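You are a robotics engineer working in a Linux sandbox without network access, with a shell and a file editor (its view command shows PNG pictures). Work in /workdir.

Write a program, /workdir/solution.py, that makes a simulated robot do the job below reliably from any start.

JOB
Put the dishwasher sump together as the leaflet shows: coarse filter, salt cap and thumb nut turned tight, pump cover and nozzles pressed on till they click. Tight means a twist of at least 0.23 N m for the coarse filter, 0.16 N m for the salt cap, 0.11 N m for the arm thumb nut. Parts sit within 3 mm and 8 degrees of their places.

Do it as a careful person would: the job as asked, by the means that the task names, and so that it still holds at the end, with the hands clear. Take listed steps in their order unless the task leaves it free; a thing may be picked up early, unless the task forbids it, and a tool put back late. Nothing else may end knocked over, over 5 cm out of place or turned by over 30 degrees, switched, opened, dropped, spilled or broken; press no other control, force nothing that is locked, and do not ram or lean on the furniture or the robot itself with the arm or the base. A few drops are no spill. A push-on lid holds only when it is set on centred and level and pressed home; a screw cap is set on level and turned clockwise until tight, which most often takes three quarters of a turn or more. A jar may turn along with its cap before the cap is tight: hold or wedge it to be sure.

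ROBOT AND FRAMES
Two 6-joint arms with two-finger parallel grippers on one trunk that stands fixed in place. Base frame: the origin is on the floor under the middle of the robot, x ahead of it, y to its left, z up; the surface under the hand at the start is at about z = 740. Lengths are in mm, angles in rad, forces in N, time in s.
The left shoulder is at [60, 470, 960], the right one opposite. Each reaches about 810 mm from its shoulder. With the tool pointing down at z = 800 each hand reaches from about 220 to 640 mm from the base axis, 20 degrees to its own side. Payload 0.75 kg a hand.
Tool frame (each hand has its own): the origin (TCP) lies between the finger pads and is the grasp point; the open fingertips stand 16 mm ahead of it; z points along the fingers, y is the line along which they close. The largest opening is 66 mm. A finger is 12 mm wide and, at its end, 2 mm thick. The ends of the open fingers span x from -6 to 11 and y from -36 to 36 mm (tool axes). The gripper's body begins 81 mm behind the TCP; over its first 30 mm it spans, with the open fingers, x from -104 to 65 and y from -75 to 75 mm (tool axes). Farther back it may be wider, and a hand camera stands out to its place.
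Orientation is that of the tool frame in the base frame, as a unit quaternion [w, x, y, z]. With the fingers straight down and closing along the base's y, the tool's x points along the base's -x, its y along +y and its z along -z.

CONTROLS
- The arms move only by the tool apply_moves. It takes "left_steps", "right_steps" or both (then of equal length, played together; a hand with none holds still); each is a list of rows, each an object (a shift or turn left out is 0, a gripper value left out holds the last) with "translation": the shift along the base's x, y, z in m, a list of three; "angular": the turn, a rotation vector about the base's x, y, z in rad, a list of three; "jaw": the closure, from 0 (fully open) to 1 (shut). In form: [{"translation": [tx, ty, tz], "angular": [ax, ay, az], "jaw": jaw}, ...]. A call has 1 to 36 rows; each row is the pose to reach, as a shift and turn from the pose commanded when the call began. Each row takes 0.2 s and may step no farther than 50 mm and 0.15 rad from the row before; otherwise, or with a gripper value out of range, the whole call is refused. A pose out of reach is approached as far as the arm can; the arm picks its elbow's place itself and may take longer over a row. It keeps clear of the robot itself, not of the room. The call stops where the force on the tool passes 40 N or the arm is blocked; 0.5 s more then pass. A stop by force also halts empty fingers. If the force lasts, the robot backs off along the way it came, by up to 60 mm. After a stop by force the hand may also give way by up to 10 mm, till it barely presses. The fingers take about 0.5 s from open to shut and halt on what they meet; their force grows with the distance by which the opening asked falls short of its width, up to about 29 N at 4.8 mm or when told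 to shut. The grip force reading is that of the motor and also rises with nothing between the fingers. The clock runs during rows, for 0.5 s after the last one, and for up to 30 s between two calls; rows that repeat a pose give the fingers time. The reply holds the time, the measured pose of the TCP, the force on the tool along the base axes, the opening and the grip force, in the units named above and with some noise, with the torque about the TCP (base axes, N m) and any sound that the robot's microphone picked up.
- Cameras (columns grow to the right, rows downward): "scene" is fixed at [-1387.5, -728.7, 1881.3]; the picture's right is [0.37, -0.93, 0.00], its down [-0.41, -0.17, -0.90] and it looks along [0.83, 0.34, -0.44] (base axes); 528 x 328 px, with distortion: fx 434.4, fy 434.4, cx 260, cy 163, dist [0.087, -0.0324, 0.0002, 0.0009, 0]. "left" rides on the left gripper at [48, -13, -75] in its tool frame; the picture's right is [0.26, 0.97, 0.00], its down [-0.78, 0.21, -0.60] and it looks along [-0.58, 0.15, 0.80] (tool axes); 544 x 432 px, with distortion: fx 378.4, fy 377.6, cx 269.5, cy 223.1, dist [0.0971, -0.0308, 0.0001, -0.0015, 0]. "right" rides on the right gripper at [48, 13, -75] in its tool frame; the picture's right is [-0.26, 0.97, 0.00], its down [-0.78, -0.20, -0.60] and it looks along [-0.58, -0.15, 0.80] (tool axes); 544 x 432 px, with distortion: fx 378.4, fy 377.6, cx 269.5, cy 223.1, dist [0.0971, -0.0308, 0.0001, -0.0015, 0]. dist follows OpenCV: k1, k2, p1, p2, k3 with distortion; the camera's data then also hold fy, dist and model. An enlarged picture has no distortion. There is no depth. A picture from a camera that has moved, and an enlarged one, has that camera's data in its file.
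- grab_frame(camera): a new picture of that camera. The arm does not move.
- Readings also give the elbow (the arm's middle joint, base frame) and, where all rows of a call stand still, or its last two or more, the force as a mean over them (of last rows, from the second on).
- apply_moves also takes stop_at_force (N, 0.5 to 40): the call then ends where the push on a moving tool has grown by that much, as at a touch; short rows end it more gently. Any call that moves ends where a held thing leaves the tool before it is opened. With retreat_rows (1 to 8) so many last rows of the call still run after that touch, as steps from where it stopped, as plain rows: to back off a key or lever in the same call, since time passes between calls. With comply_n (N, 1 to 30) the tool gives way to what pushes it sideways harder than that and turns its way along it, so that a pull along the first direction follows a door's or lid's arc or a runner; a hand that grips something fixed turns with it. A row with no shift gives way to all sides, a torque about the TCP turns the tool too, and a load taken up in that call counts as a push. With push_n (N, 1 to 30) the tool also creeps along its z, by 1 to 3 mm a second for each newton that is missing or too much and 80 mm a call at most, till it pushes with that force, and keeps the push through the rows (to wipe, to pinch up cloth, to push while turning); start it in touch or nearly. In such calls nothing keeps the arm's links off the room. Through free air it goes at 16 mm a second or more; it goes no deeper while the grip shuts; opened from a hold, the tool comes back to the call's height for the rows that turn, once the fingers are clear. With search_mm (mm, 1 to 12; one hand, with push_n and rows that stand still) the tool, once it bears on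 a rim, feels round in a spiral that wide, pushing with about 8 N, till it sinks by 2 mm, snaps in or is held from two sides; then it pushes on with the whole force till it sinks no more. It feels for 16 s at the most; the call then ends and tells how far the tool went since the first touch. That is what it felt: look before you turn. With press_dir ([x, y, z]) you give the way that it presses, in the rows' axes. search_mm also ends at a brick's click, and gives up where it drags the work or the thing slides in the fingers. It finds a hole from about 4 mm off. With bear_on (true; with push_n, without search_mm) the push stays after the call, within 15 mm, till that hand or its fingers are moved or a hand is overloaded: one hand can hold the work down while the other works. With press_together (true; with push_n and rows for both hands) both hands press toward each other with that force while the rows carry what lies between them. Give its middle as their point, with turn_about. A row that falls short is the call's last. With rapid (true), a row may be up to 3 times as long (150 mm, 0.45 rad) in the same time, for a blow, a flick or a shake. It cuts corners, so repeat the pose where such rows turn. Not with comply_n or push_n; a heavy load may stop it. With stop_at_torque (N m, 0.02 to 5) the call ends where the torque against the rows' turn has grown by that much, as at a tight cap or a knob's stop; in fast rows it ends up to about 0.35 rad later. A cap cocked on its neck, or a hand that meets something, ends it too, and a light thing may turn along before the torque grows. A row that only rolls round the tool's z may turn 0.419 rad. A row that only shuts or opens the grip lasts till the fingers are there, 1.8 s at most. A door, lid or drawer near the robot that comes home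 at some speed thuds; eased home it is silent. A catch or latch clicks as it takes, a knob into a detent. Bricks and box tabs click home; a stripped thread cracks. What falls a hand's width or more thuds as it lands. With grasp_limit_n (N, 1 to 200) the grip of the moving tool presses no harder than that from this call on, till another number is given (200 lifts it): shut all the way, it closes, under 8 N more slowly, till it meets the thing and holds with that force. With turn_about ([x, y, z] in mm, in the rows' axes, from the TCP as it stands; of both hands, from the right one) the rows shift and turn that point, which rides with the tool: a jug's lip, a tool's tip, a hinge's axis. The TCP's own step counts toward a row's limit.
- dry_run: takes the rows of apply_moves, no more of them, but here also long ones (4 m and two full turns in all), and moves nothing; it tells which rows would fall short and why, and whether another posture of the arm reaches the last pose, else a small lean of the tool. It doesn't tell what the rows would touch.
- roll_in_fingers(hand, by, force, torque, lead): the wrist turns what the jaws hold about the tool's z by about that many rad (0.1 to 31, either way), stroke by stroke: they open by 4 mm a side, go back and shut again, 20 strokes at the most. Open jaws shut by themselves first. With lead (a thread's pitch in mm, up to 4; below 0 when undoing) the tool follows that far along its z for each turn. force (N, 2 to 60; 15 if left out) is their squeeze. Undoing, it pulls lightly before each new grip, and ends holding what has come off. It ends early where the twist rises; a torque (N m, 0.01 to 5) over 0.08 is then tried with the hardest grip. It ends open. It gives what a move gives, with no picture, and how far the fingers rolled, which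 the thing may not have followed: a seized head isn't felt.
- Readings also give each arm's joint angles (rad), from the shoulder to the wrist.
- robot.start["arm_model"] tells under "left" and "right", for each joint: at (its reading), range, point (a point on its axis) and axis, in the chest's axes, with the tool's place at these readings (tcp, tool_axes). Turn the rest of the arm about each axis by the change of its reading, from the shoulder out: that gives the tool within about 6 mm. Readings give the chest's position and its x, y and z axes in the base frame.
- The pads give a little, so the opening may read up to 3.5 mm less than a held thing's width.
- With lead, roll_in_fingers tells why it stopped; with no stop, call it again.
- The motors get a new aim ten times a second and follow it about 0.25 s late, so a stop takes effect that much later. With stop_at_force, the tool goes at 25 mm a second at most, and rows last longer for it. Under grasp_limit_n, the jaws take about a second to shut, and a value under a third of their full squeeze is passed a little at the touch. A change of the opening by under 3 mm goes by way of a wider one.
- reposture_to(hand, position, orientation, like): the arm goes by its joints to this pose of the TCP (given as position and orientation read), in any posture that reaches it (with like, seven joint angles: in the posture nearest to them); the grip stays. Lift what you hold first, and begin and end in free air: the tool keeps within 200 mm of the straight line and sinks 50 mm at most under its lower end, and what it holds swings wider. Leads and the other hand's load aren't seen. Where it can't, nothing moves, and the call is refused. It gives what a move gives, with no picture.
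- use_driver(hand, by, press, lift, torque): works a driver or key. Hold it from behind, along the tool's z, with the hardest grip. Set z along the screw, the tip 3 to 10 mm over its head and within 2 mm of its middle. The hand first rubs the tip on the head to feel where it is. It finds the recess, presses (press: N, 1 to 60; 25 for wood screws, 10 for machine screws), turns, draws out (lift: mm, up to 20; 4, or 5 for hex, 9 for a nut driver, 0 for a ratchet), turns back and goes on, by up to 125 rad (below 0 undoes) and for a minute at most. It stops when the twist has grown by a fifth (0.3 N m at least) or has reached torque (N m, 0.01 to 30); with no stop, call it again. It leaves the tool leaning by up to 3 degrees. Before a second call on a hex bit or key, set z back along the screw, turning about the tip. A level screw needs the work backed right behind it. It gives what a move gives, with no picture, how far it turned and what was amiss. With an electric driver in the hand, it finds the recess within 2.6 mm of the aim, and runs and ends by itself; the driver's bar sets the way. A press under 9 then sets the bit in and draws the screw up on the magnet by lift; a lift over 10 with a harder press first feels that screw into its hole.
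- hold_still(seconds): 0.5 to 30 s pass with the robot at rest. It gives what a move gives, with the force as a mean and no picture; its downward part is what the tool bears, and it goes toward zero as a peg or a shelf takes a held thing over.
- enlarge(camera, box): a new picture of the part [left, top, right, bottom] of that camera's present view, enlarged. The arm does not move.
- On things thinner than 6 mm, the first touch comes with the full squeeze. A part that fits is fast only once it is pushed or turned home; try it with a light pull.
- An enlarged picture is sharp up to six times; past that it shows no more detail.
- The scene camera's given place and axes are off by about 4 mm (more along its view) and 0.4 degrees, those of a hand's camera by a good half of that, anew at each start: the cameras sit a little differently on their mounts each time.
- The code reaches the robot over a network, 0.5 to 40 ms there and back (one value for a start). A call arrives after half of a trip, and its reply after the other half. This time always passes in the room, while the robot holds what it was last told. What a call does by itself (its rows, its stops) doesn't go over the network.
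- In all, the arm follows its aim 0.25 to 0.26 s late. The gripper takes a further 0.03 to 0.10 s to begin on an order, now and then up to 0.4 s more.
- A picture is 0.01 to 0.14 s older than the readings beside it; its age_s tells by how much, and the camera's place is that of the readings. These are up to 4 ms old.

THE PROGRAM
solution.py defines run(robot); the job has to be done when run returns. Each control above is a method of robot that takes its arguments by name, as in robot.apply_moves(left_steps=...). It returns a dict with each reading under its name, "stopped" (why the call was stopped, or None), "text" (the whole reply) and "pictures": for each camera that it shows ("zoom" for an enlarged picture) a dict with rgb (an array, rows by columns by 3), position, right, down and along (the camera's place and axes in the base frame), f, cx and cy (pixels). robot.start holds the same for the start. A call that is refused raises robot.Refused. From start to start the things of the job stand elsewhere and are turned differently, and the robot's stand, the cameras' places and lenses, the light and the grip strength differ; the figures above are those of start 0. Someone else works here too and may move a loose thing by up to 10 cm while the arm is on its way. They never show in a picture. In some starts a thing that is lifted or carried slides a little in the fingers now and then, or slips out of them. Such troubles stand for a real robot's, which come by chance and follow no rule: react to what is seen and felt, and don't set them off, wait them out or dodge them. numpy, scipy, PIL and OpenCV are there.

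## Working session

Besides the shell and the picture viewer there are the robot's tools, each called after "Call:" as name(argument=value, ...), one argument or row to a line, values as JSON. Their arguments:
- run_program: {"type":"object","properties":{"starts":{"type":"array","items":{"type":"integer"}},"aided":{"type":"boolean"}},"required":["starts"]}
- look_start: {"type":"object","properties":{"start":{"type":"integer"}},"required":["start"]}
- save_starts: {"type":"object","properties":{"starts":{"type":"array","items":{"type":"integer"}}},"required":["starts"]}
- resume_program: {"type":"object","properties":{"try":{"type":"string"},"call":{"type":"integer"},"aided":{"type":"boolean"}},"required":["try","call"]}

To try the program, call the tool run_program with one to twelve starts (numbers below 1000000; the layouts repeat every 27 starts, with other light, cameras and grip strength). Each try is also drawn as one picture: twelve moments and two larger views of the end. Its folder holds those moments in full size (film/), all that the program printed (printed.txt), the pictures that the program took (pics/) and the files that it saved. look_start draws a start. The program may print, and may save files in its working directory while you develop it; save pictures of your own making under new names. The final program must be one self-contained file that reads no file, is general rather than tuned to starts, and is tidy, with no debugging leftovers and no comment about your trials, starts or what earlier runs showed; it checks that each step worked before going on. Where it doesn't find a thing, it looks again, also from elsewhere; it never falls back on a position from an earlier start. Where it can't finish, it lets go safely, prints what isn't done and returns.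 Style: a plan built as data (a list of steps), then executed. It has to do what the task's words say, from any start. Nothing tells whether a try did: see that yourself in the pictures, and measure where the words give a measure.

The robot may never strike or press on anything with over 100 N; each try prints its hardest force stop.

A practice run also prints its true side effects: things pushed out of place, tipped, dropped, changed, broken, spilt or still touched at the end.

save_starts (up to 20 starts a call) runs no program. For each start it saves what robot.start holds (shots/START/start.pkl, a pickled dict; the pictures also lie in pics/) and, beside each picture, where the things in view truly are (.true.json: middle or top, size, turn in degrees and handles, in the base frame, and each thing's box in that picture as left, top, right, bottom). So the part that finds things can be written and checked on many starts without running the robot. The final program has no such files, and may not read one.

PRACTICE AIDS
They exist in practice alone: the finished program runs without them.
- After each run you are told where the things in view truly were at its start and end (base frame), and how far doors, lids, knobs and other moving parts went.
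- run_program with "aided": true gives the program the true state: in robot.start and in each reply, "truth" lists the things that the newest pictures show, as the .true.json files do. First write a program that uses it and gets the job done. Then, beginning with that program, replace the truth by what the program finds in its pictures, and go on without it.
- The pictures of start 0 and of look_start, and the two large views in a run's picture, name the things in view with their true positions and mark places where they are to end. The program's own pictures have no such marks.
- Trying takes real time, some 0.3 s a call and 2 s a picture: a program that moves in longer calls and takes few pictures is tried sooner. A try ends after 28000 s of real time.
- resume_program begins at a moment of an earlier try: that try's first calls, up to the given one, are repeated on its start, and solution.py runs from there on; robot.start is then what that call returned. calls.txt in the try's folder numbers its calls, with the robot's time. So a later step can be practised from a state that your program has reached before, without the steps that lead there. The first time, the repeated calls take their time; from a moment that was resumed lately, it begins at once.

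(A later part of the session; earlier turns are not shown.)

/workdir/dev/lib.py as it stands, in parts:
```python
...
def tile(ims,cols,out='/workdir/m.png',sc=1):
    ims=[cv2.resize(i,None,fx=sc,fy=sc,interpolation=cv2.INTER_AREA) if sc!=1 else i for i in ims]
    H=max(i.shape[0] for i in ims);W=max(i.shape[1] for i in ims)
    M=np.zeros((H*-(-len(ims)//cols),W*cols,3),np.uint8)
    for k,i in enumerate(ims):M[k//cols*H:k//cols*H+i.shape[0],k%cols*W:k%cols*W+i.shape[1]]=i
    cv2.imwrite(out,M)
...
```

```bash
cd /workdir && cat src/b_view.py && cat dev/lib.py
```

```text
# ---------------------------------------------------------------- pictures and edge fitting

class Picture:
    """One picture with its lens. Points are in the camera's frame: x right, y down, z along."""

    def __init__(self, data):
        self.rgb = cv2.GaussianBlur(np.asarray(data["rgb"], np.float32), (0, 0), 0.7)
        self.size = np.array(self.rgb.shape[1::-1])
        self.focal = np.array([data["f"], data.get("fy", data["f"])], float)
        self.centre = np.array([data["cx"], data["cy"]], float) - 0.5
        self.lens = np.array(data.get("dist", np.zeros(5)), float)
        axes = np.array([data["right"], data["down"], data["along"]], float).T
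        self.read = pose(data["position"], Rotation.from_matrix(axes).as_matrix())

    def project(self, points):
        depth = np.maximum(points[..., 2], 1.0)
        x, y = np.clip(points[..., 0] / depth, -1.3, 1.3), np.clip(points[..., 1] / depth, -1.3, 1.3)
        k1, k2, p1, p2, k3 = self.lens
        r2 = x * x + y * y
        gain = 1 + r2 * (k1 + r2 * (k2 + r2 * k3))
        bent = (x * gain + 2 * p1 * x * y + p2 * (r2 + 2 * x * x), y * gain + p1 * (r2 + 2 * y * y) + 2 * p2 * x * y)
        return np.stack(bent, -1) * self.focal + self.centre

    def rays(self, pixels):
        flat = ((np.asarray(pixels, float) - self.centre) / self.focal).reshape(-1, 1, 2)
        flat = cv2.undistortPoints(flat, np.eye(3), self.lens)[:, 0]
        return np.c_[flat, np.ones(len(flat))]

    def holds(self, pixels, margin=3):
        return ((pixels > margin) & (pixels < self.size - 1 - margin)).all(-1)

    def sample(self, pixels, image=None):
        grid = np.asarray(pixels, np.float32).reshape(len(pixels), -1, 2)
        image = self.rgb if image is None else image
        values = cv2.remap(image, grid, None, cv2.INTER_LINEAR, borderMode=cv2.BORDER_REPLICATE)
        return values.reshape(np.shape(pixels)[:-1] + image.shape[2:])


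def cast_all(things, rays):
    """Depth, colour and index of what each ray meets first among (shape, pose in the camera) pairs."""
    depth, colour, index = np.full(len(rays), np.inf), np.zeros((len(rays), 3)), np.full(len(rays), -1)
    for k, (shape, frame) in enumerate(things):
        hit, paint = shape.cast(inverse(frame)[:3, 3], rays @ frame[:3, :3])
        nearer = hit < depth
        depth[nearer], colour[nearer], index[nearer] = hit[nearer], paint[nearer], k
    return depth, colour, index


class Outline:
    """The edges of a shape that a picture should show, each with the change of colour across it."""

    def __init__(self, picture, shape, frame, others=(), spacing=4.0, clear=2.0, fresh=None):
        self.picture, self.frame = picture, frame
        self.step = spacing * np.linalg.norm(frame[:3, 3]) / picture.focal[0]
        points, tangents = shape.edges(inverse(frame)[:3, 3], self.step)
        seen = carry(frame, points)
        self.index = np.flatnonzero(picture.holds(picture.project(seen)) & (seen[:, 2] > 20))
        points, tangents, seen = points[self.index], tangents[self.index], seen[self.index]
        along = unit(picture.project(carry(frame, points + 0.1 * tangents)) - picture.project(seen))
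        self.points, self.normals = points, along[:, ::-1] * (-1, 1)
        self.change, self.known = np.zeros((len(points), 3)), np.zeros(len(points), bool)
        if not len(points):
            return
        rays = seen / seen[:, 2:]
        aside = np.c_[self.normals / picture.focal, np.zeros(len(rays))]
        things = [(shape, frame), *others]
        depth, colour, index = (value.reshape(3, len(rays), *value.shape[1:]) for value in
                                cast_all(things, np.vstack([rays, rays - 0.4 * aside, rays + 0.4 * aside])))
        self.change, self.known = colour[2] - colour[1], (index[1:] >= 0).all(0)
        keep = (depth[0] > seen[:, 2] - 0.6) & (index[1:] == 0).any(0)
        keep &= ~self.known | (np.linalg.norm(self.change, axis=1) > 18)
        if others:
            wide = cast_all(others, np.vstack([rays - clear * aside, rays + clear * aside]))[0].reshape(2, -1)
            keep &= wide.min(0) > seen[:, 2] - 0.6
        self.select(keep)

    def select(self, keep):
        for name in ("points", "normals", "change", "known", "index"):
            setattr(self, name, getattr(self, name)[keep])
        return self

    def pixels(self, frame=None):
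        return self.picture.project(carry(self.frame if frame is None else frame, self.points))

    def slopes(self):
        """How far each edge moves across itself (pixels) for each of the shape's six twists."""
        base, steps = self.pixels(), np.diag([0.01] * 3 + [1e-4] * 3)
        return np.stack([((self.pixels(self.frame @ nudge(step)) - base) * self.normals).sum(1) / step.sum()
                         for step in steps], 1)

    def strength(self, gradient):
        """How well these colour gradients (edges x places x 3) suit each edge."""
        signed = (gradient * unit(self.change)[:, None]).sum(2)
        return np.where(self.known[:, None], signed, np.linalg.norm(gradient, axis=2))

    def crossings(self, reach):
        """The strength of the edges found across each expected one, and how far off they lie."""
        offsets = np.arange(-reach - 2, reach + 3.0)
        along = self.normals[:, ::-1] * (-1, 1)
        grid = self.pixels()[:, None] + self.normals[:, None] * offsets[:, None]
        profile = sum(self.picture.sample(grid + k * along[:, None]) for k in (-1.5, 0, 1.5)) / 3
        strength = self.strength((profile[:, 2:] - profile[:, :-2]) / 2)
        before, here, after = strength[:, :-2], strength[:, 1:-1], strength[:, 2:]
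        peak = (here > before) & (here >= after) & (here > 2.0)
        fine = 0.5 * (before - after) / np.minimum(before - 2 * here + after, -1e-6)
        return np.where(peak, here, 0.0), offsets[2:-2] + np.where(peak, fine, 0.0)

    def best_shift(self, reach):
        """The shift of the whole outline in the picture (pixels) that suits best."""
        image = cv2.GaussianBlur(self.picture.rgb, (0, 0), 1.0)
        steps = np.arange(-reach, reach + 1, max(1.5, reach / 18))
        shifts = np.stack(np.meshgrid(steps, steps), -1).reshape(-1, 2)
        grid = self.pixels()[:, None] + shifts
        across = 1.2 * self.normals[:, None]
        strength = self.strength(self.picture.sample(grid + across, image) - self.picture.sample(grid - across, image))
        return shifts[np.tanh(strength / 16).sum(0).argmax()]


def match(strength, offsets, expected, slack):
    """For each edge the likeliest crossing near the expected offset: its offset and its weight."""
    merit = np.tanh(strength / 10) * np.exp(-0.5 * ((offsets - expected[:, None]) / slack) ** 2)
    rows, best = np.arange(len(merit)), merit.argmax(1)
    return offsets[rows, best], merit[rows, best]


@dataclass
class Fit:
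    frame: np.ndarray       # the shape's pose in the camera
    weight: np.ndarray      # what the picture tells about its six twists (inverse covariance)
    share: float            # the share of the expected edges that were found
    count: int              # how many were expected


def fit_shape(picture, shape, frame, spread, others=(), reach=8, prior=None):
    """Fit a shape's edges to a picture from a first pose whose six twists are this uncertain."""
    prior = frame if prior is None else prior
    stiffness = np.diag(1 / np.square(spread))
    for reach in (reach, max(4, reach // 2), 3):
        outline = Outline(picture, shape, frame, others)
        if len(outline.points) < 8:
            return Fit(frame, np.zeros((6, 6)), 0.0, len(outline.points))
        slopes, (strength, offsets) = outline.slopes(), outline.crossings(reach)
        drift, twist = twist_of(inverse(prior) @ frame), np.zeros(6)
        for slack in np.geomspace(reach * 0.7, max(0.8, reach / 5), 6):
            found, merit = match(strength, offsets, slopes @ twist, slack)
            weight = slopes.T @ (slopes * merit[:, None])
            twist = np.linalg.solve(weight + stiffness, slopes.T @ (merit * found) - stiffness @ drift)
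        frame = frame @ nudge(twist)
    share = np.mean((np.abs(found - slopes @ twist) < 1.2) & (merit > 0.12))
    return Fit(frame, weight, float(share), len(found))

import sys,pickle,json,glob,os,time
for f in sorted(glob.glob('/workdir/src/[a-w]_*.py')):
    exec(compile(open(f).read(),f,'exec'))
np.set_printoptions(suppress=True,linewidth=200,precision=2)
def draw(pic,things,others=(),scale=2,img=None,crop=None):
    im=cv2.resize(np.clip(pic.rgb,0,255).astype(np.uint8)[:,:,::-1],None,fx=scale,fy=scale,interpolation=cv2.INTER_CUBIC) if img is None else img
    for k,(sh,fr) in enumerate(things):
        o=Outline(pic,sh,fr,list(others)+[t for j,t in enumerate(things) if j!=k],spacing=6/scale)
        if not len(o.points):continue
        for u,kn in zip((o.pixels()+.5)*scale-.5,o.known):
            cv2.circle(im,tuple(np.round(u*8).astype(int)),5,[(0,0,255),(255,0,255),(0,200,0),(255,128,0)][k%4] if kn else (0,200,255),-1,cv2.LINE_AA,3)
    return im
def tile(ims,cols,out='/workdir/m.png',sc=1):
    ims=[cv2.resize(i,None,fx=sc,fy=sc,interpolation=cv2.INTER_AREA) if sc!=1 else i for i in ims]
    H=max(i.shape[0] for i in ims);W=max(i.shape[1] for i in ims)
    M=np.zeros((H*-(-len(ims)//cols),W*cols,3),np.uint8)
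    for k,i in enumerate(ims):M[k//cols*H:k//cols*H+i.shape[0],k%cols*W:k%cols*W+i.shape[1]]=i
    cv2.imwrite(out,M)
def bundle(make,par,free,pics,frames,others=None,reaches=(10,8,6,4,3,3),spread=(30,30,30,.2,.2,.2),psig=3.0,verbose=True):
    """joint fit of shape parameters and one pose per picture"""
    par=dict(par);frames=list(frames);n=len(free)
    for reach in reaches:
        sh=make(**par);shs=[make(**{**par,k:par[k]+1e-3}) for k in free];data=[]
        for j,(p,F) in enumerate(zip(pics,frames)):
            o=Outline(p,sh,F,others[j] if others else ());eye=inverse(F)[:3,3];base=o.pixels();J=[]
            full=len(sh.edges(eye,o.step)[0])
            for s2 in shs:
                P=s2.edges(eye,o.step)[0]
                if len(P)!=full: J.append(np.zeros(len(base)));continue
                d=((p.project(carry(F,P[o.index]))-base)*o.normals).sum(1)/1e-3
                d[np.abs(d)>200]=0;J.append(d)
            data.append((np.array(J).T.reshape(len(base),n),o.slopes(),*o.crossings(reach)))
        x=np.zeros(n+6*len(pics))
        for slack in np.geomspace(reach*.7,max(.8,reach/5),6):
            H=np.diag(np.r_[np.full(n,1/psig**2),np.tile(1/np.square(spread),len(pics))]);g=np.zeros(len(x));res=[]
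            for j,(A,B,st,of) in enumerate(data):
                idx=np.r_[np.arange(n),n+6*j+np.arange(6)];J=np.c_[A,B]
                f,m=match(st,of,J@x[idx],slack)
                H[np.ix_(idx,idx)]+=J.T@(J*m[:,None]);g[idx]+=J.T@(m*f)
                res.append(np.mean((np.abs(f-J@x[idx])<1.2)&(m>.12)))
            x=np.linalg.solve(H,g)
        for i,k in enumerate(free):par[k]+=x[i]
        frames=[F@nudge(x[n+6*j:n+6*j+6]) for j,F in enumerate(frames)]
    sd=np.sqrt(np.diag(np.linalg.inv(H)))
    if verbose:
        print('share',np.round(res,2));print(', '.join(f'{k}={par[k]:.2f}({sd[i]:.2f})' for i,k in enumerate(free)))
    return par,frames
```

```bash
cd /workdir && cat dev/kin.py dev/sump0.py dev/fing2.py src/ex_base.py; python3 -c "
import pickle;print(pickle.load(open('dev/par1.pkl','rb')))"
```

```text
exec(open('/workdir/dev/sump0.py').read().split('if __name__')[0])
par.update(dz=47,dt=5,bl=230,bw=138,bz=3,fx=-68,fy=-8,fo=25.8,fi=23.4,fz=57.5,sx=86,sy=-32,so=24,si=19.8,sz=63,sb=36,px=10,py=-45,po=22,pi=19,pz=57,hz=63,tx=10,ty=34,tb=18,tr=13.5,tc=56,tz=85,ts=7,nx=-96,ny=44,nr=3,nz=58,rx=-68,ry=60,rl=76,rw=4,rz=51)
SG={'left':np.array([-1,1,1,-1,1,-1.]),'right':np.ones(6)}
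SH={'left':np.array([60,470,960.]),'right':np.array([60,-470,960.])}
OFF=[(0,0,0),(0,0,0),(59.55,0,300),(0,0,200),(0,0,100),(0,0,104.7)];AX=[2,1,1,2,1,2]
def chain(h,q):
    T=pose(SH[h]);out=[]
    for o,a,v in zip(OFF,AX,q):
        T=T@pose(o,turn(np.eye(3)[a]*v));out.append(T)
    return out+[T@pose((0,0,95))]
def fk(h,q): return chain(h,q)[-1]
def jac(h,q):
    c=chain(h,q);p=c[-1][:3,3]
    return np.array([np.r_[np.cross(T[:3,a],p-T[:3,3]),T[:3,a]] for T,a in zip(c,AX)]).T
def ikn(h,T,q):
    q=np.array(q,float)
    for i in range(8):
        F=fk(h,q);q=q+np.linalg.solve(jac(h,q),np.r_[T[:3,3]-F[:3,3],turn_of(T[:3,:3]@F[:3,:3].T)])
    return q
def readq(o,h): return np.delete(o[h+'_joint angles'],2)*SG[h]
def readT(o,h):
    q=o[h+'_orientation'];return pose(o[h+'_position'],Rotation.from_quat(list(q[1:])+list(q[:1])).as_matrix())
def mount(h):
    s=1 if h=='left' else -1
    R=np.array([[.2560*s,-.7757,-.577],[.9667,.2054*s,.1527*s],[0,-.5968,.8024]])
    return pose((47.8,-12.9*s,-75.35),Rotation.from_matrix(R).as_matrix())
def grav(h,q):
    c=chain(h,q);pts=[(1,c[2][:3,3]),(3,c[4][:3,3]),(5,carry(c[5],(0,0,-10)))]
    out=np.zeros((3,6))
    for k,(last,p) in enumerate(pts):
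        for j in range(last+1): out[k,j]=np.cross(p-c[j][:3,3],[0,0,-1])@c[j][:3,AX[j]]/1000
    return out
exec(open('/workdir/dev/lib.py').read())
G=(160,162,165)
def sump(**p):
    globals().update({'_'+k:v for k,v in p.items()})
    s=Shape()
    s.prism(rounded(_L,_W,_cr),_dz-_dt,_dz,G,holes=[(_fx,_fy,_fi),(_sx,_sy,_si)])
    s.prism(rounded(_bl,_bw,2),_bz,_dz-_dt,np.array(G)*.75,holes=[(_fx,_fy,_fi),(_sx,_sy,_si)])
    s.lathe([(_fo,_dz),(_fo,_fz),(_fi,_fz,1.08),(_fi,8,.55),(0,8,.35)],G,(_fx,_fy))
    s.lathe([(_so,_dz),(_so,_sz),(_si,_sz,1.08),(_si,_sb,.55),(0,_sb,.4)],G,(_sx,_sy))
    s.lathe([(_po,_dz),(_po,_pz,.55),(_pi,_pz,.72),(_pi,_dz+.1,.35),(2,_dz+.1,.8),(2,_hz,.7),(0,_hz,1.3)],G,(_px,_py))
    s.lathe([(_tb,_dz),(_tr,_tc,.88),(_tr,_tz,.88),(_ts,_tz,1),(_ts,_top,.85),(0,_top,1.05)],G,(_tx,_ty))
    s.lathe([(_nr,_dz),(_nr,_nz),(0,_nz,1.1)],G,(_nx,_ny))
    for y in (-_ry,_ry): s.prism(rounded(_rl,_rw,0,(_rx,y)),_dz,_rz,np.array(G)*1.0)
    return s
par=dict(L=240,W=150,cr=10,dz=48,dt=4,bl=230,bw=140,bz=4,fx=-69.3,fy=-8.2,fo=26,fi=23.5,fz=58.7,sx=82.4,sy=-33.1,so=24,si=20,sz=60,sb=30,px=8,py=-44,po=21,pi=18,pz=57,hz=62.8,tx=9.7,ty=33.1,tb=17,tr=13,tc=56,tz=84,ts=6.5,top=117,nx=-96.3,ny=43,nr=3,nz=62,rx=-68.7,ry=59.7,rl=75,rw=4,rz=52)
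if __name__=='__main__':
    L=pickle.load(open('runs/006_start0/log.pkl','rb'))
    Z=[o['pictures']['zoom'] for o in L if 'zoom' in o.get('pictures',{})]
    ks,D=pickle.load(open('dev/ba0.pkl','rb'))
    pics=[Picture(Z[k]) for k in ks];W=pose((525,35,740),yaw=-np.pi/2)
    fr=[inverse(pose(p.read[:3,3]+d[:3],turn(d[3:])@p.read[:3,:3]))@W for p,d in zip(pics,D)]
    t=time.time()
    par,fr=bundle(sump,par,[k for k in par if k not in('L','W','top')],pics,fr,reaches=(10,10,8,8,6,4,3))
    print(time.time()-t)
    pickle.dump((par,fr),open('dev/sump0.pkl','wb'))
    tile([draw(pics[k],[(sump(**par),fr[k])],scale=1.5) for k in (0,4,8,9)],2)
__name__='x'
exec(open('/workdir/dev/fing1.py').read())
data=[d for d in data if d[2]>1]
def fingers(w,xa,xb,y0,tt,zt,xc,xd,yi,yo,zb=-42,**k):
    s=Shape()
    for sg in(-1,1):
        s.block([(x,sg*(w/2+y),zt) for x in(xa,xb) for y in(y0,y0+tt)]+[(x,sg*(w/2+y),zb) for x in(xc,xd) for y in(yi,yo)],(45,45,45))
    return s
def knuckle(w):
    s=Shape()
    for sg in(-1,1):s.block([(x,sg*(w/2+y),z) for x,z in((22,-34),(31,-46),(33,-56),(26,-72),(-30,-72),(-30,-45)) for y in(0,27)],(45,45,45))
    return s
par=dict(xa=-4,xb=8.5,y0=1,tt=1,zt=16,xc=-22,xd=23,yi=3,yo=18)
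free=list(par);groups=sorted({d[0] for d in data});M={g:np.zeros(6) for g in groups};n=len(free)
for reach in (22,16,12,8,6,4,3):
    rows=[]
    for g,h,w,p in data:
        F=inverse(mount(h)@nudge(M[g]));sh=fingers(w,**par);o=Outline(p,sh,F,[(knuckle(w),F)]);o.select(~o.known);eye=inverse(F)[:3,3];base=o.pixels();J=[]
        # dark inside: polarity
        ins=cast_all([(sh,F)],p.rays(base+1.0*o.normals))[2]>=0;o.change=np.where(ins[:,None],-1.,1.)*np.ones(3);o.known[:]=True
        full=len(sh.edges(eye,o.step)[0])
        for k in free:
            P=fingers(w,**{**par,k:par[k]+1e-3}).edges(eye,o.step)[0]
            d=((p.project(carry(F,P[o.index]))-base)*o.normals).sum(1)/1e-3 if len(P)==full else np.zeros(len(base));d[abs(d)>100]=0;J.append(d)
        for e in np.diag([.01]*3+[1e-4]*3):J.append(((o.pixels(inverse(mount(h)@nudge(M[g]+e)))-base)*o.normals).sum(1)/e.sum())
        rows.append((np.r_[np.arange(n),n+6*groups.index(g)+np.arange(6)],np.array(J).T,*o.crossings(reach)))
    sg=np.r_[[5.]*n,np.tile([1.5]*3+[.003]*3,len(groups))];x=np.zeros(len(sg));x0=np.r_[np.zeros(n),np.concatenate([M[g] for g in groups])]
    for slack in np.geomspace(reach*.7,max(.8,reach/5),6):
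        H=np.diag(1/sg**2);gr=-x0/sg**2;res=[]
        for idx,J,st,of in rows:
            f,m=match(st,of,J@x[idx],slack);H[np.ix_(idx,idx)]+=J.T@(J*m[:,None])*.3;gr[idx]+=J.T@(m*f)*.3;res.append(np.mean((abs(f-J@x[idx])<1.2)&(m>.12)))
        x=np.linalg.solve(H,gr)
    for i,k in enumerate(free):par[k]+=x[i]
    for i,g in enumerate(groups):M[g]=M[g]+x[n+6*i:n+6*i+6]
    print(reach,np.mean(res),{k:round(float(v),2) for k,v in par.items()})
A=np.array(list(M.values()));print(A.mean(0),A.std(0)*[1,1,1,57,57,57])
for g in groups:
    if g[0] in(0,2,22):print(g,M[g]*[1,1,1,57,57,57])
ims=[]
for k in(0,2,5,7,20,23):
    g,h,w,p=data[k];F=inverse(mount(h)@nudge(M[g]));ims.append(draw(p,[(fingers(w,**par),F),(knuckle(w),F)],scale=1))
tile(ims,3)
import numpy as np, cv2, pickle, time
from scipy.spatial.transform import Rotation as Rot
def qmat(q): return Rot.from_quat([q[1],q[2],q[3],q[0]]).as_matrix()
def rv(v): return Rot.from_rotvec(v).as_matrix()
DOWN=np.diag([-1.,1,-1])
def ori(yaw=0,pitch=0,roll=0):
    return rv([0,0,np.radians(yaw)])@rv([0,-np.radians(pitch),0])@rv([np.radians(roll),0,0])@DOWN
class Ex:
    def __init__(s,robot):
        s.r=robot; s.last=robot.start; s.log=[]
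        s.cmd={h:(np.array(s.last[h+'_position']),qmat(s.last[h+'_orientation'])) for h in('left','right')}
        s.jaw={'left':0.,'right':0.}
    def pose(s,h): return np.array(s.last[h+'_position']),qmat(s.last[h+'_orientation'])
    def go(s,h,p,R=None,step=30,jaw=None,hold=0,**kw):
        p0,R0=s.cmd[h]
        if R is None:R=R0
        p=np.array(p,float);d=p-p0;w=Rot.from_matrix(R@R0.T).as_rotvec()
        n=int(max(1,np.ceil(np.linalg.norm(d)/step),np.ceil(np.linalg.norm(w)/0.12)))
        if jaw is not None:s.jaw[h]=jaw
        rows=[dict(translation=list(d*i/n/1000),angular=list(w*i/n),jaw=s.jaw[h]) for i in range(1,n+1)]
        rows+=[rows[-1]]*hold
        s.last=s.r.apply_moves(**{h+'_steps':rows},**kw)
        s.cmd[h]=(p,R)
        q,Q=s.pose(h)
        print(h,'to',p.round(1),'err',(q-p).round(1),np.degrees(Rot.from_matrix(Q@R.T).as_rotvec()).round(2),'F',s.last[h+'_wrist_force'],'w',s.last[h+'_width'],s.last['stopped'],list(s.last.get('pictures',{})))
        return s.last
    def snap(s,cam,box=None):
        o=s.r.grab_frame(camera=cam) if box is None else s.r.enlarge(camera=cam,box=box)
        s.log.append(o); return o
    def save(s,name='log.pkl'): pickle.dump(s.log,open(name,'wb'))
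CAMP={'left':np.array([48.,-13,-75]),'right':np.array([48.,13,-75])}
SH={'left':np.array([60.,470,960]),'right':np.array([60.,-470,960])}
def proj(pic,P):
    d=np.asarray(P,float)-pic['position'];x=d@pic['right']/(d@pic['along']);y=d@pic['down']/(d@pic['along'])
    return np.array([pic['cx']+pic['f']*x,pic['cy']+pic['f']*y])
def view_pose(h,target,dist,elev,az):
    """camera at dist from target, looking along azimuth az (deg) with elevation elev; target a little above picture's middle"""
    s=1 if h=='left' else -1
    R=ori(az-s*16,61-elev)
    d=np.array([np.cos(np.radians(az))*np.cos(np.radians(elev)),np.sin(np.radians(az))*np.cos(np.radians(elev)),-np.sin(np.radians(elev))])
    c=np.array(target)-dist*d
    return c-R@CAMP[h],R
def reach(h,p,R): return np.linalg.norm(p-200*R[:,2]-SH[h])
def zoom_at(e,h,P,half):
    o=e.snap(h);pic=o['pictures'][h]
    u=proj(pic,P);u=np.clip(u,[half,half*.794],[544-half,432-half*.794])
    return e.snap(h,[int(u[0]-half),int(u[1]-half*.794),int(u[0]+half),int(u[1]+half*.794)])
{'L': 240, 'W': 150, 'cr': np.float64(10.241048351283643), 'dz': np.float64(47.039901507000096), 'dt': np.float64(4.771272694161454), 'bl': np.float64(228.57187022093052), 'bw': np.float64(138.8211023975532), 'bz': np.float64(4.604534406346786), 'fx': np.float64(-68.06782466335629), 'fy': np.float64(-8.16257628539656), 'fo': np.float64(26.060190876482746), 'fi': np.float64(23.20456050967377), 'fz': np.float64(57.512934661613585), 'sx': np.float64(85.78853116003174), 'sy': np.float64(-32.130543820162316), 'so': np.float64(23.78449411018518), 'si': np.float64(19.794590290188903), 'sz': np.float64(62.69397507854431), 'sb': 36, 'px': np.float64(9.890746086904489), 'py': np.float64(-44.14359403463048), 'po': np.float64(21.498809265724404), 'pi': np.float64(19.344980248207136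), 'pz': np.float64(56.84896625677369), 'hz': np.float64(62.35542744451526), 'tx': np.float64(10.097110584601072), 'ty': np.float64(33.97189884027095), 'tb': np.float64(17.920291667568094), 'tr': np.float64(13.388712566919313), 'tc': 56, 'tz': np.float64(84.94891017763683), 'ts': np.float64(6.887656054264122), 'top': 117, 'nx': np.float64(-95.8911091915467), 'ny': np.float64(44.05509606003633), 'nr': np.float64(2.701185937177595), 'nz': np.float64(57.82577932251985), 'rx': np.float64(-67.84178776449863), 'ry': np.float64(59.922001404204835), 'rl': np.float64(76.01564409591832), 'rw': np.float64(4.43470274057316), 'rz': np.float64(51.26530996080798)}
```

View /workdir/start0/pics/000_scene.png

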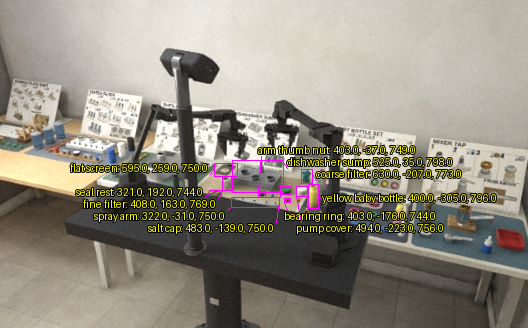

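View /workdir/lay.png

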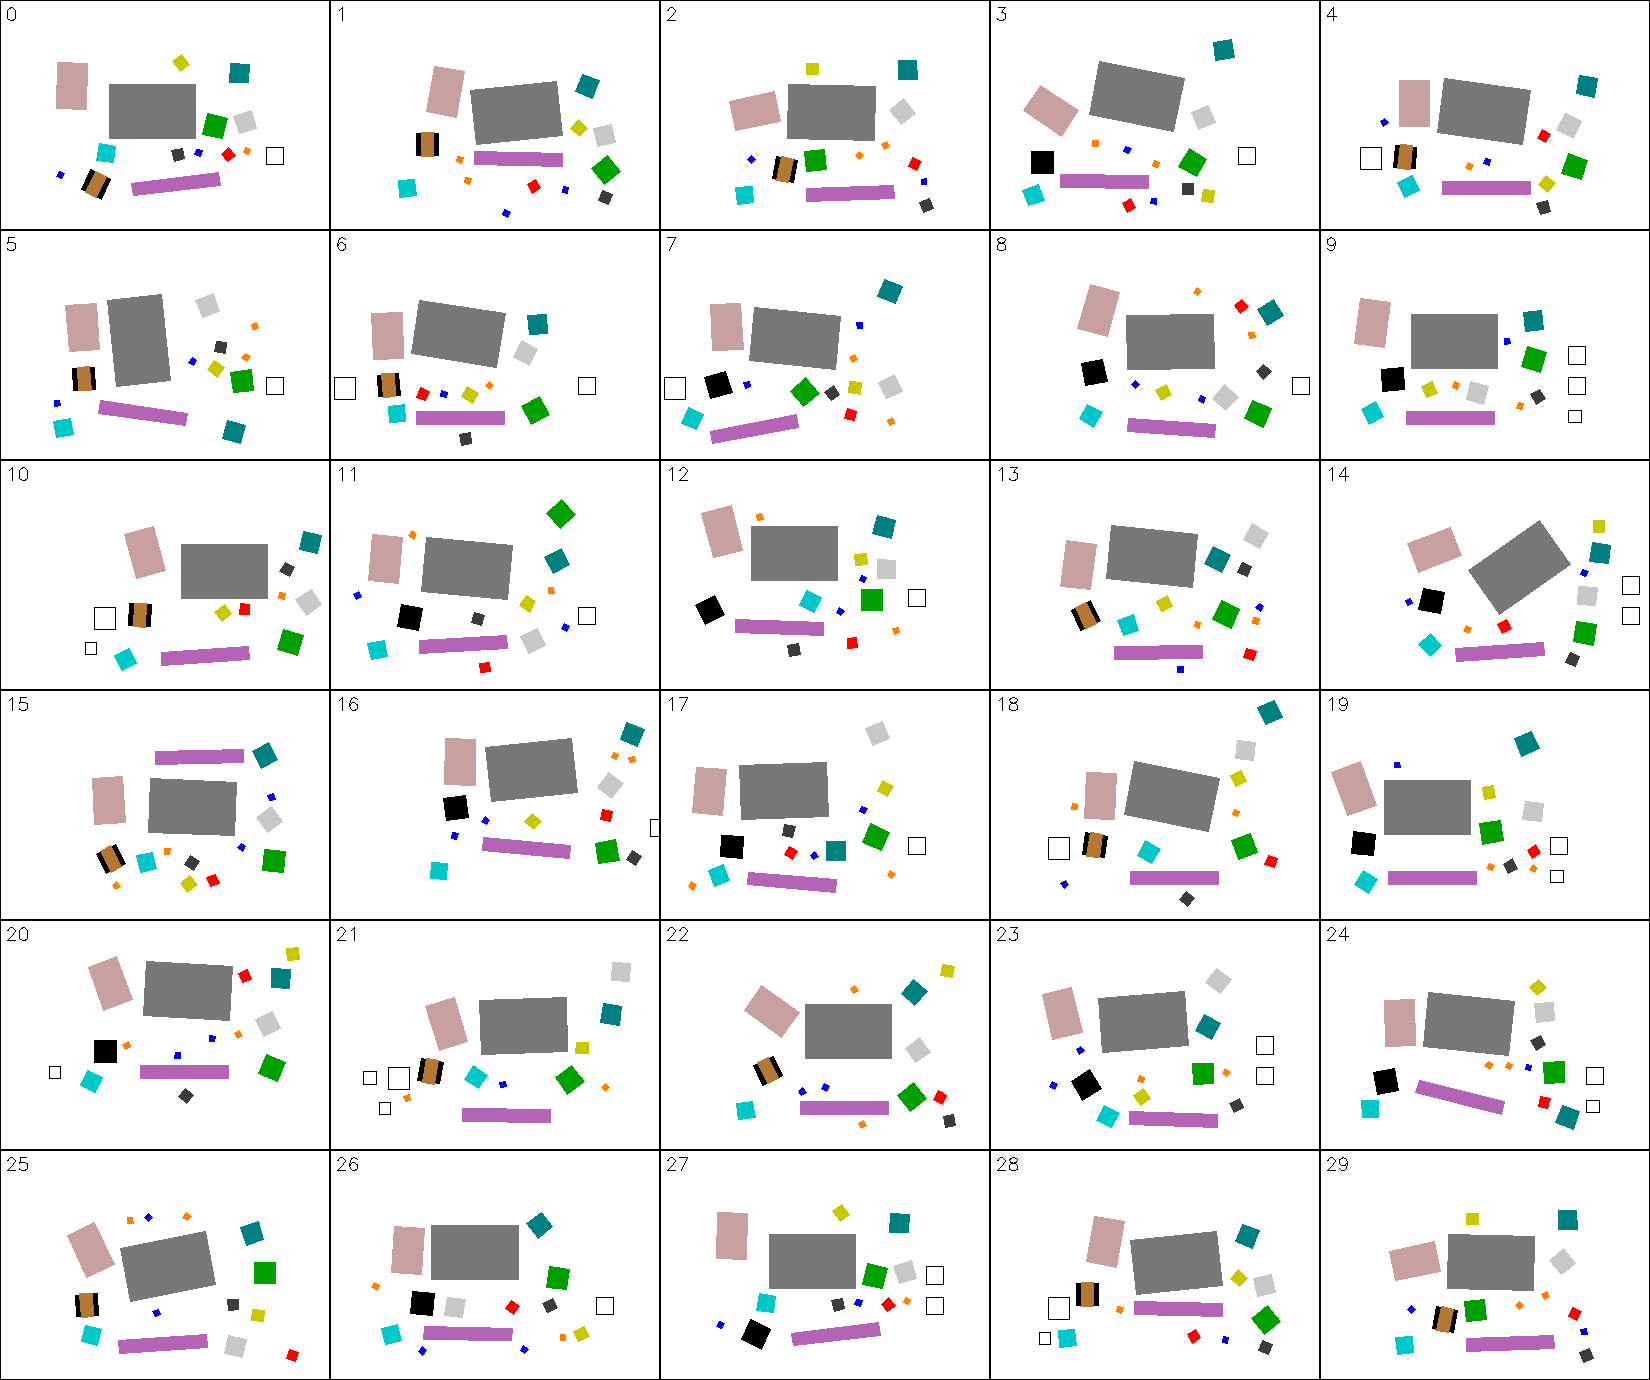

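```bash
cd /workdir && ls start0 start0/pics runs/009_start0 runs/009_start0/pics | head -120; cat src/ex1.py; cat dev/cal2.py; cat lay.py
```

```text
runs/009_start0:
calls.txt
film
film.png
log.pkl
pics
printed.txt
solution.py

runs/009_start0/pics:
000_left.json
000_left.png
000_right.json
000_right.png
000_scene.json
000_scene.png
004_left.json
004_left.png
005_zoom.json
005_zoom.png
007_left.json
007_left.png
008_zoom.json
008_zoom.png
010_left.json
010_left.png
011_zoom.json
011_zoom.png
014_left.json
014_left.png
015_zoom.json
015_zoom.png
017_left.json
017_left.png
018_zoom.json
018_zoom.png
021_left.json
021_left.png
022_zoom.json
022_zoom.png
024_left.json
024_left.png
025_zoom.json
025_zoom.png
029_right.json
029_right.png
030_zoom.json
030_zoom.png
033_right.json
033_right.png
034_zoom.json
034_zoom.png
036_right.json
036_right.png
037_zoom.json
037_zoom.png
039_right.json
039_right.png
040_zoom.json
040_zoom.png
043_right.json
043_right.png
044_zoom.json
044_zoom.png
046_right.json
046_right.png
047_zoom.json
047_zoom.png
049_right.json
049_right.png
050_zoom.json
050_zoom.png
053_right.json
053_right.png
054_zoom.json
054_zoom.png
059_right.json
059_right.png
063_right.json
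063_right.png
066_right.json
066_right.png
070_right.json
070_right.png

start0:
pics

start0/pics:
000_left.json
000_left.png
000_right.json
000_right.png
000_scene.json
000_scene.png
def run(robot):
    e=Ex(robot)
    e.go('right',[330,-400,1072],ori())
    def shots(h,P,size,views):
        for dist,el,az in views:
            p,R=view_pose(h,P,dist,el,az)
            if reach(h,p,R)>598 or p[2]<875:print('skip',P,dist,el,az,reach(h,p,R),p);continue
            o=e.go(h,p,R,step=45,hold=3);e.log.append(o)
            f=e.snap(h);pic=f['pictures'][h]
            u=proj(pic,P)
            tr=[t for t in f['truth'] if np.linalg.norm(np.array(t['centre'])-P)<3]
            tr=[t for t in (f['truth']) if np.linalg.norm(np.array(t['centre'])-P)<3 and 'box' in t]
            if tr and P[1]!=69 and P[1]!=-31:b=tr[0]['box'];u=np.array([b[0]+b[2],b[1]+b[3]])/2
            half=max(46,size*378/dist*.75);u=np.clip(u,[half,half*.794],[544-half,432-half*.794])
            z=e.snap(h,[int(u[0]-half),int(u[1]-half*.794),int(u[0]+half),int(u[1]+half*.794)]);z['P']=P
    shots('left',[321,192,751],80,[(300,45,-80),(300,45,-130)]);shots('left',[595,259,750],130,[(260,68,-20),(330,45,10),(330,42,-70)]);shots('left',[347,291,747],20,[(300,45,-70),(300,45,-130)])
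    shots('left',[310,69,750],90,[(300,45,-50),(300,45,-130)]);shots('left',[322,-31,750],70,[(330,40,-70)])
    e.go('left',[330,400,1072],ori())
    for P,s in(([403,-176,744],35),([494,-223,756],70),([483,-139,750],70),([403,-37,749],40),([414,-228,749],25)):shots('right',P,s,[(380,32,30),(330,42,130)])
    # the left gripper seen by the right camera
    e.go('right',[330,-300,1000],ori())
    for yaw,jaw in((0,0),(-90,0),(-90,1),(-180,.5)):
        o=e.go('left',[380,130,950],ori(yaw),jaw=jaw,hold=4);e.log.append(o)
        p,R=view_pose('right',[380,130,1000],380,5,90);e.log.append(e.go('right',p,R,hold=3));f=e.snap('right');z=e.snap('right',[190,60,430,310]);z['P']='hand'
    e.save()
exec(open('/workdir/dev/kin.py').read())
D=pickle.load(open(sys.argv[1],'rb'))
def feats(mode,r):
    """6 x n: joint error per parameter, and priors"""
    q=r['q'];g=r['g'];cols=[np.eye(6)];sg=[.05]*6
    def add(j,v,s):c=np.zeros((6,1));c[j]=v;cols.append(c);sg.append(s)
    if 'g' in mode:
        add(1,g[0,1],.1)
        for j in (1,2,3,4):add(j,g[2,j],.1)
    if 's' in mode:
        for j in range(6):add(j,q[j]-r['qm'][j],.03)
    if 'h' in mode:
        for j in range(6):add(j,np.sin(q[j]),.01);add(j,np.cos(q[j]),.01)
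    if '2' in mode:
        for j in range(6):add(j,np.sin(2*q[j]),.01);add(j,np.cos(2*q[j]),.01)
    if 'b' in mode:
        for j in range(6):add(j,r['dir'][j],.01)
    if 'f' in mode:
        for j in range(6):add(j,r['tau'][j],.01)
    return np.hstack(cols),np.array(sg)
def adj(T):
    R,p=T[:3,:3],T[:3,3];K=np.cross(np.eye(3),p);return np.block([[R,K@R],[0*R,R]])
for s in D:
  W,rec=D[s];rec=[r for r in rec if r['share']>.6]
  for r in rec:
    h=r['h'];r['g']=grav(h,r['q']);r['qm']=np.mean([a['q'] for a in rec if a['h']==h],0)
    r['tau']=jac(h,r['q']).T@np.r_[r['last'][h+'_wrist_force'],np.array(r['last'][h+'_ft_torque'])*1000]/1000
    r['L']=np.linalg.cholesky(np.linalg.inv(np.linalg.inv(r['Wt'])*4+np.diag([.2]*3+[.001]*3)**2)).T
  for mode in sys.argv[2:]:
    for r in rec:r['A'],sg=feats(mode,r)
    sg=np.r_[[2.5]*3,[.004]*3,sg];N=len(sg);SGM=np.r_[sg,sg,[.4,.4,.1,.001,.001,.006] if 'w' not in mode else [5,5,5,.02,.02,.02]];x=np.zeros(2*N+6)
    for it in range(8):
        H=np.diag(1/SGM**2);g=-x/SGM**2;E=[];cost=0;DQ=[]
        for r in rec:
            h=r['h'];o=0 if h=='left' else N;xx=x[o:o+N];q=r['q']+r['A']@xx[6:];T=fk(h,q);C=T@mount(h)@nudge(xx[:6]);W2=W@nudge(x[-6:])
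            e=twist_of(inverse(r['F'])@inverse(C)@W2);J=np.zeros((6,len(x)))
            J[:,-6:]=np.eye(6);J[:,o:o+6]=-adj(inverse(W2)@C);Jq=-adj(inverse(W2)@pose(T[:3,3]))@jac(h,q);J[:,o+6:o+N]=Jq@r['A']
            z=r['L']@e;w=1/(1+z@z/12) if it>1 else 1;J=r['L']@J;H+=w*J.T@J;g-=w*J.T@z;E.append(e);cost+=12*np.log1p(z@z/12);DQ.append(-np.linalg.solve(Jq,e))
        x+=np.linalg.solve(H,g)
    e=np.array(E)
    print(mode,s,'cost %.0f'%cost,'rms',1.48*np.median(abs(e[:,:3]),0),np.degrees(1.48*np.median(abs(e[:,3:]),0)),'max',abs(e[:,:3]).max(0),'W',x[-6:]*[1,1,1,57,57,57])
    if 'v' in mode:
      for xx in(x[:N],x[N:2*N]):print('    mt',xx[:3],np.degrees(xx[3:6]),'off',np.degrees(xx[6:12]),np.degrees(xx[12:]))
    if 'V' in mode and s==2:
      for r,d,ee in zip(rec,DQ,e):
        if r['h']=='right':print(r['q'],np.degrees(d),ee[:3],r['tau'],r['data']['age_s'])
import json,pickle,numpy as np,cv2
W=330
tiles=[]
col={'dishwasher sump':(120,120,120),'sump seal':(0,0,0),'flat screen':(160,160,200),'fine filter':(200,200,0),'pump impeller':(0,200,200),'bearing ring':(0,0,255),'spray arm':(180,100,180),'coarse filter':(128,128,0),'pump cover':(200,200,200),'salt cap':(0,160,0),'arm thumb nut':(60,60,60),'blue nozzle':(255,0,0),'orange nozzle':(0,128,255),'seal rest':(50,120,180)}
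for s in range(30):
    th={}
    for c in ['scene','left','right']:
        for t in json.load(open(f'shots/{s}/pics/000_{c}.true.json'))['things']:
            th[(t['name'],tuple(t['centre']))]=t
    st=pickle.load(open(f'shots/{s}/start.pkl','rb'))
    im=np.full((230,W,3),255,np.uint8)
    P=lambda x,y:(int(W/2-y*0.36),int(300-x*0.36))
    for (n,c),t in th.items():
        a=np.radians(t['yaw']);u=np.array([np.cos(a),np.sin(a)]);v=np.array([-u[1],u[0]])
        pts=[P(*(np.array(c[:2])+i*u*t['size'][0]/2+j*v*t['size'][1]/2)) for i,j in [(1,1),(1,-1),(-1,-1),(-1,1)]]
        if n in col: cv2.fillPoly(im,[np.array(pts)],col[n])
        else: cv2.polylines(im,[np.array(pts)],True,(0,0,0))
    cv2.putText(im,str(s),(5,20),0,0.6,(0,0,0))
    cv2.rectangle(im,(0,0),(W-1,229),(0,0,0))
    tiles.append(im)
    su=[t for (n,c),t in th.items() if n=='dishwasher sump'][0]
    print(s,len([1 for n,c in th if n in col]),su['centre'],su['size'],su['yaw'],su['foot_top_z'],st['left_position'],st['right_position'],st['chest position'],[n for n,c in th if n not in col])
cv2.imwrite('lay.png',np.vstack([np.hstack(tiles[i*5:i*5+5]) for i in range(6)]))
```

```bash
cd /workdir && cat > dev/p0.py <<'E'
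exec(open('/workdir/dev/kin.py').read())
Z=[]
for r in('009','010'):
    L=pickle.load(open(f'runs/{r}_start0/log.pkl','rb'))
    for i,o in enumerate(L):
        if 'P' in o and not isinstance(o['P'],str):
            h=[k for k in L[i-1]['pictures']][0]
            Z.append((r,i,h,o['P'],o['pictures']['zoom'],L[i-1]['pictures'][h],L[i-2]))
pickle.dump(Z,open('dev/zooms.pkl','wb'))
ims=[]
for k,z in enumerate(Z):
    im=np.ascontiguousarray(z[4]['rgb'][:,:,::-1]);cv2.putText(im,f'{k} {z[0]} {z[2]} {z[3]}',(5,25),0,.8,(0,0,255),2);ims.append(im)
print(len(ims))
tile(ims,7,sc=.5)
E
python3 dev/p0.py
```

```text
33
```

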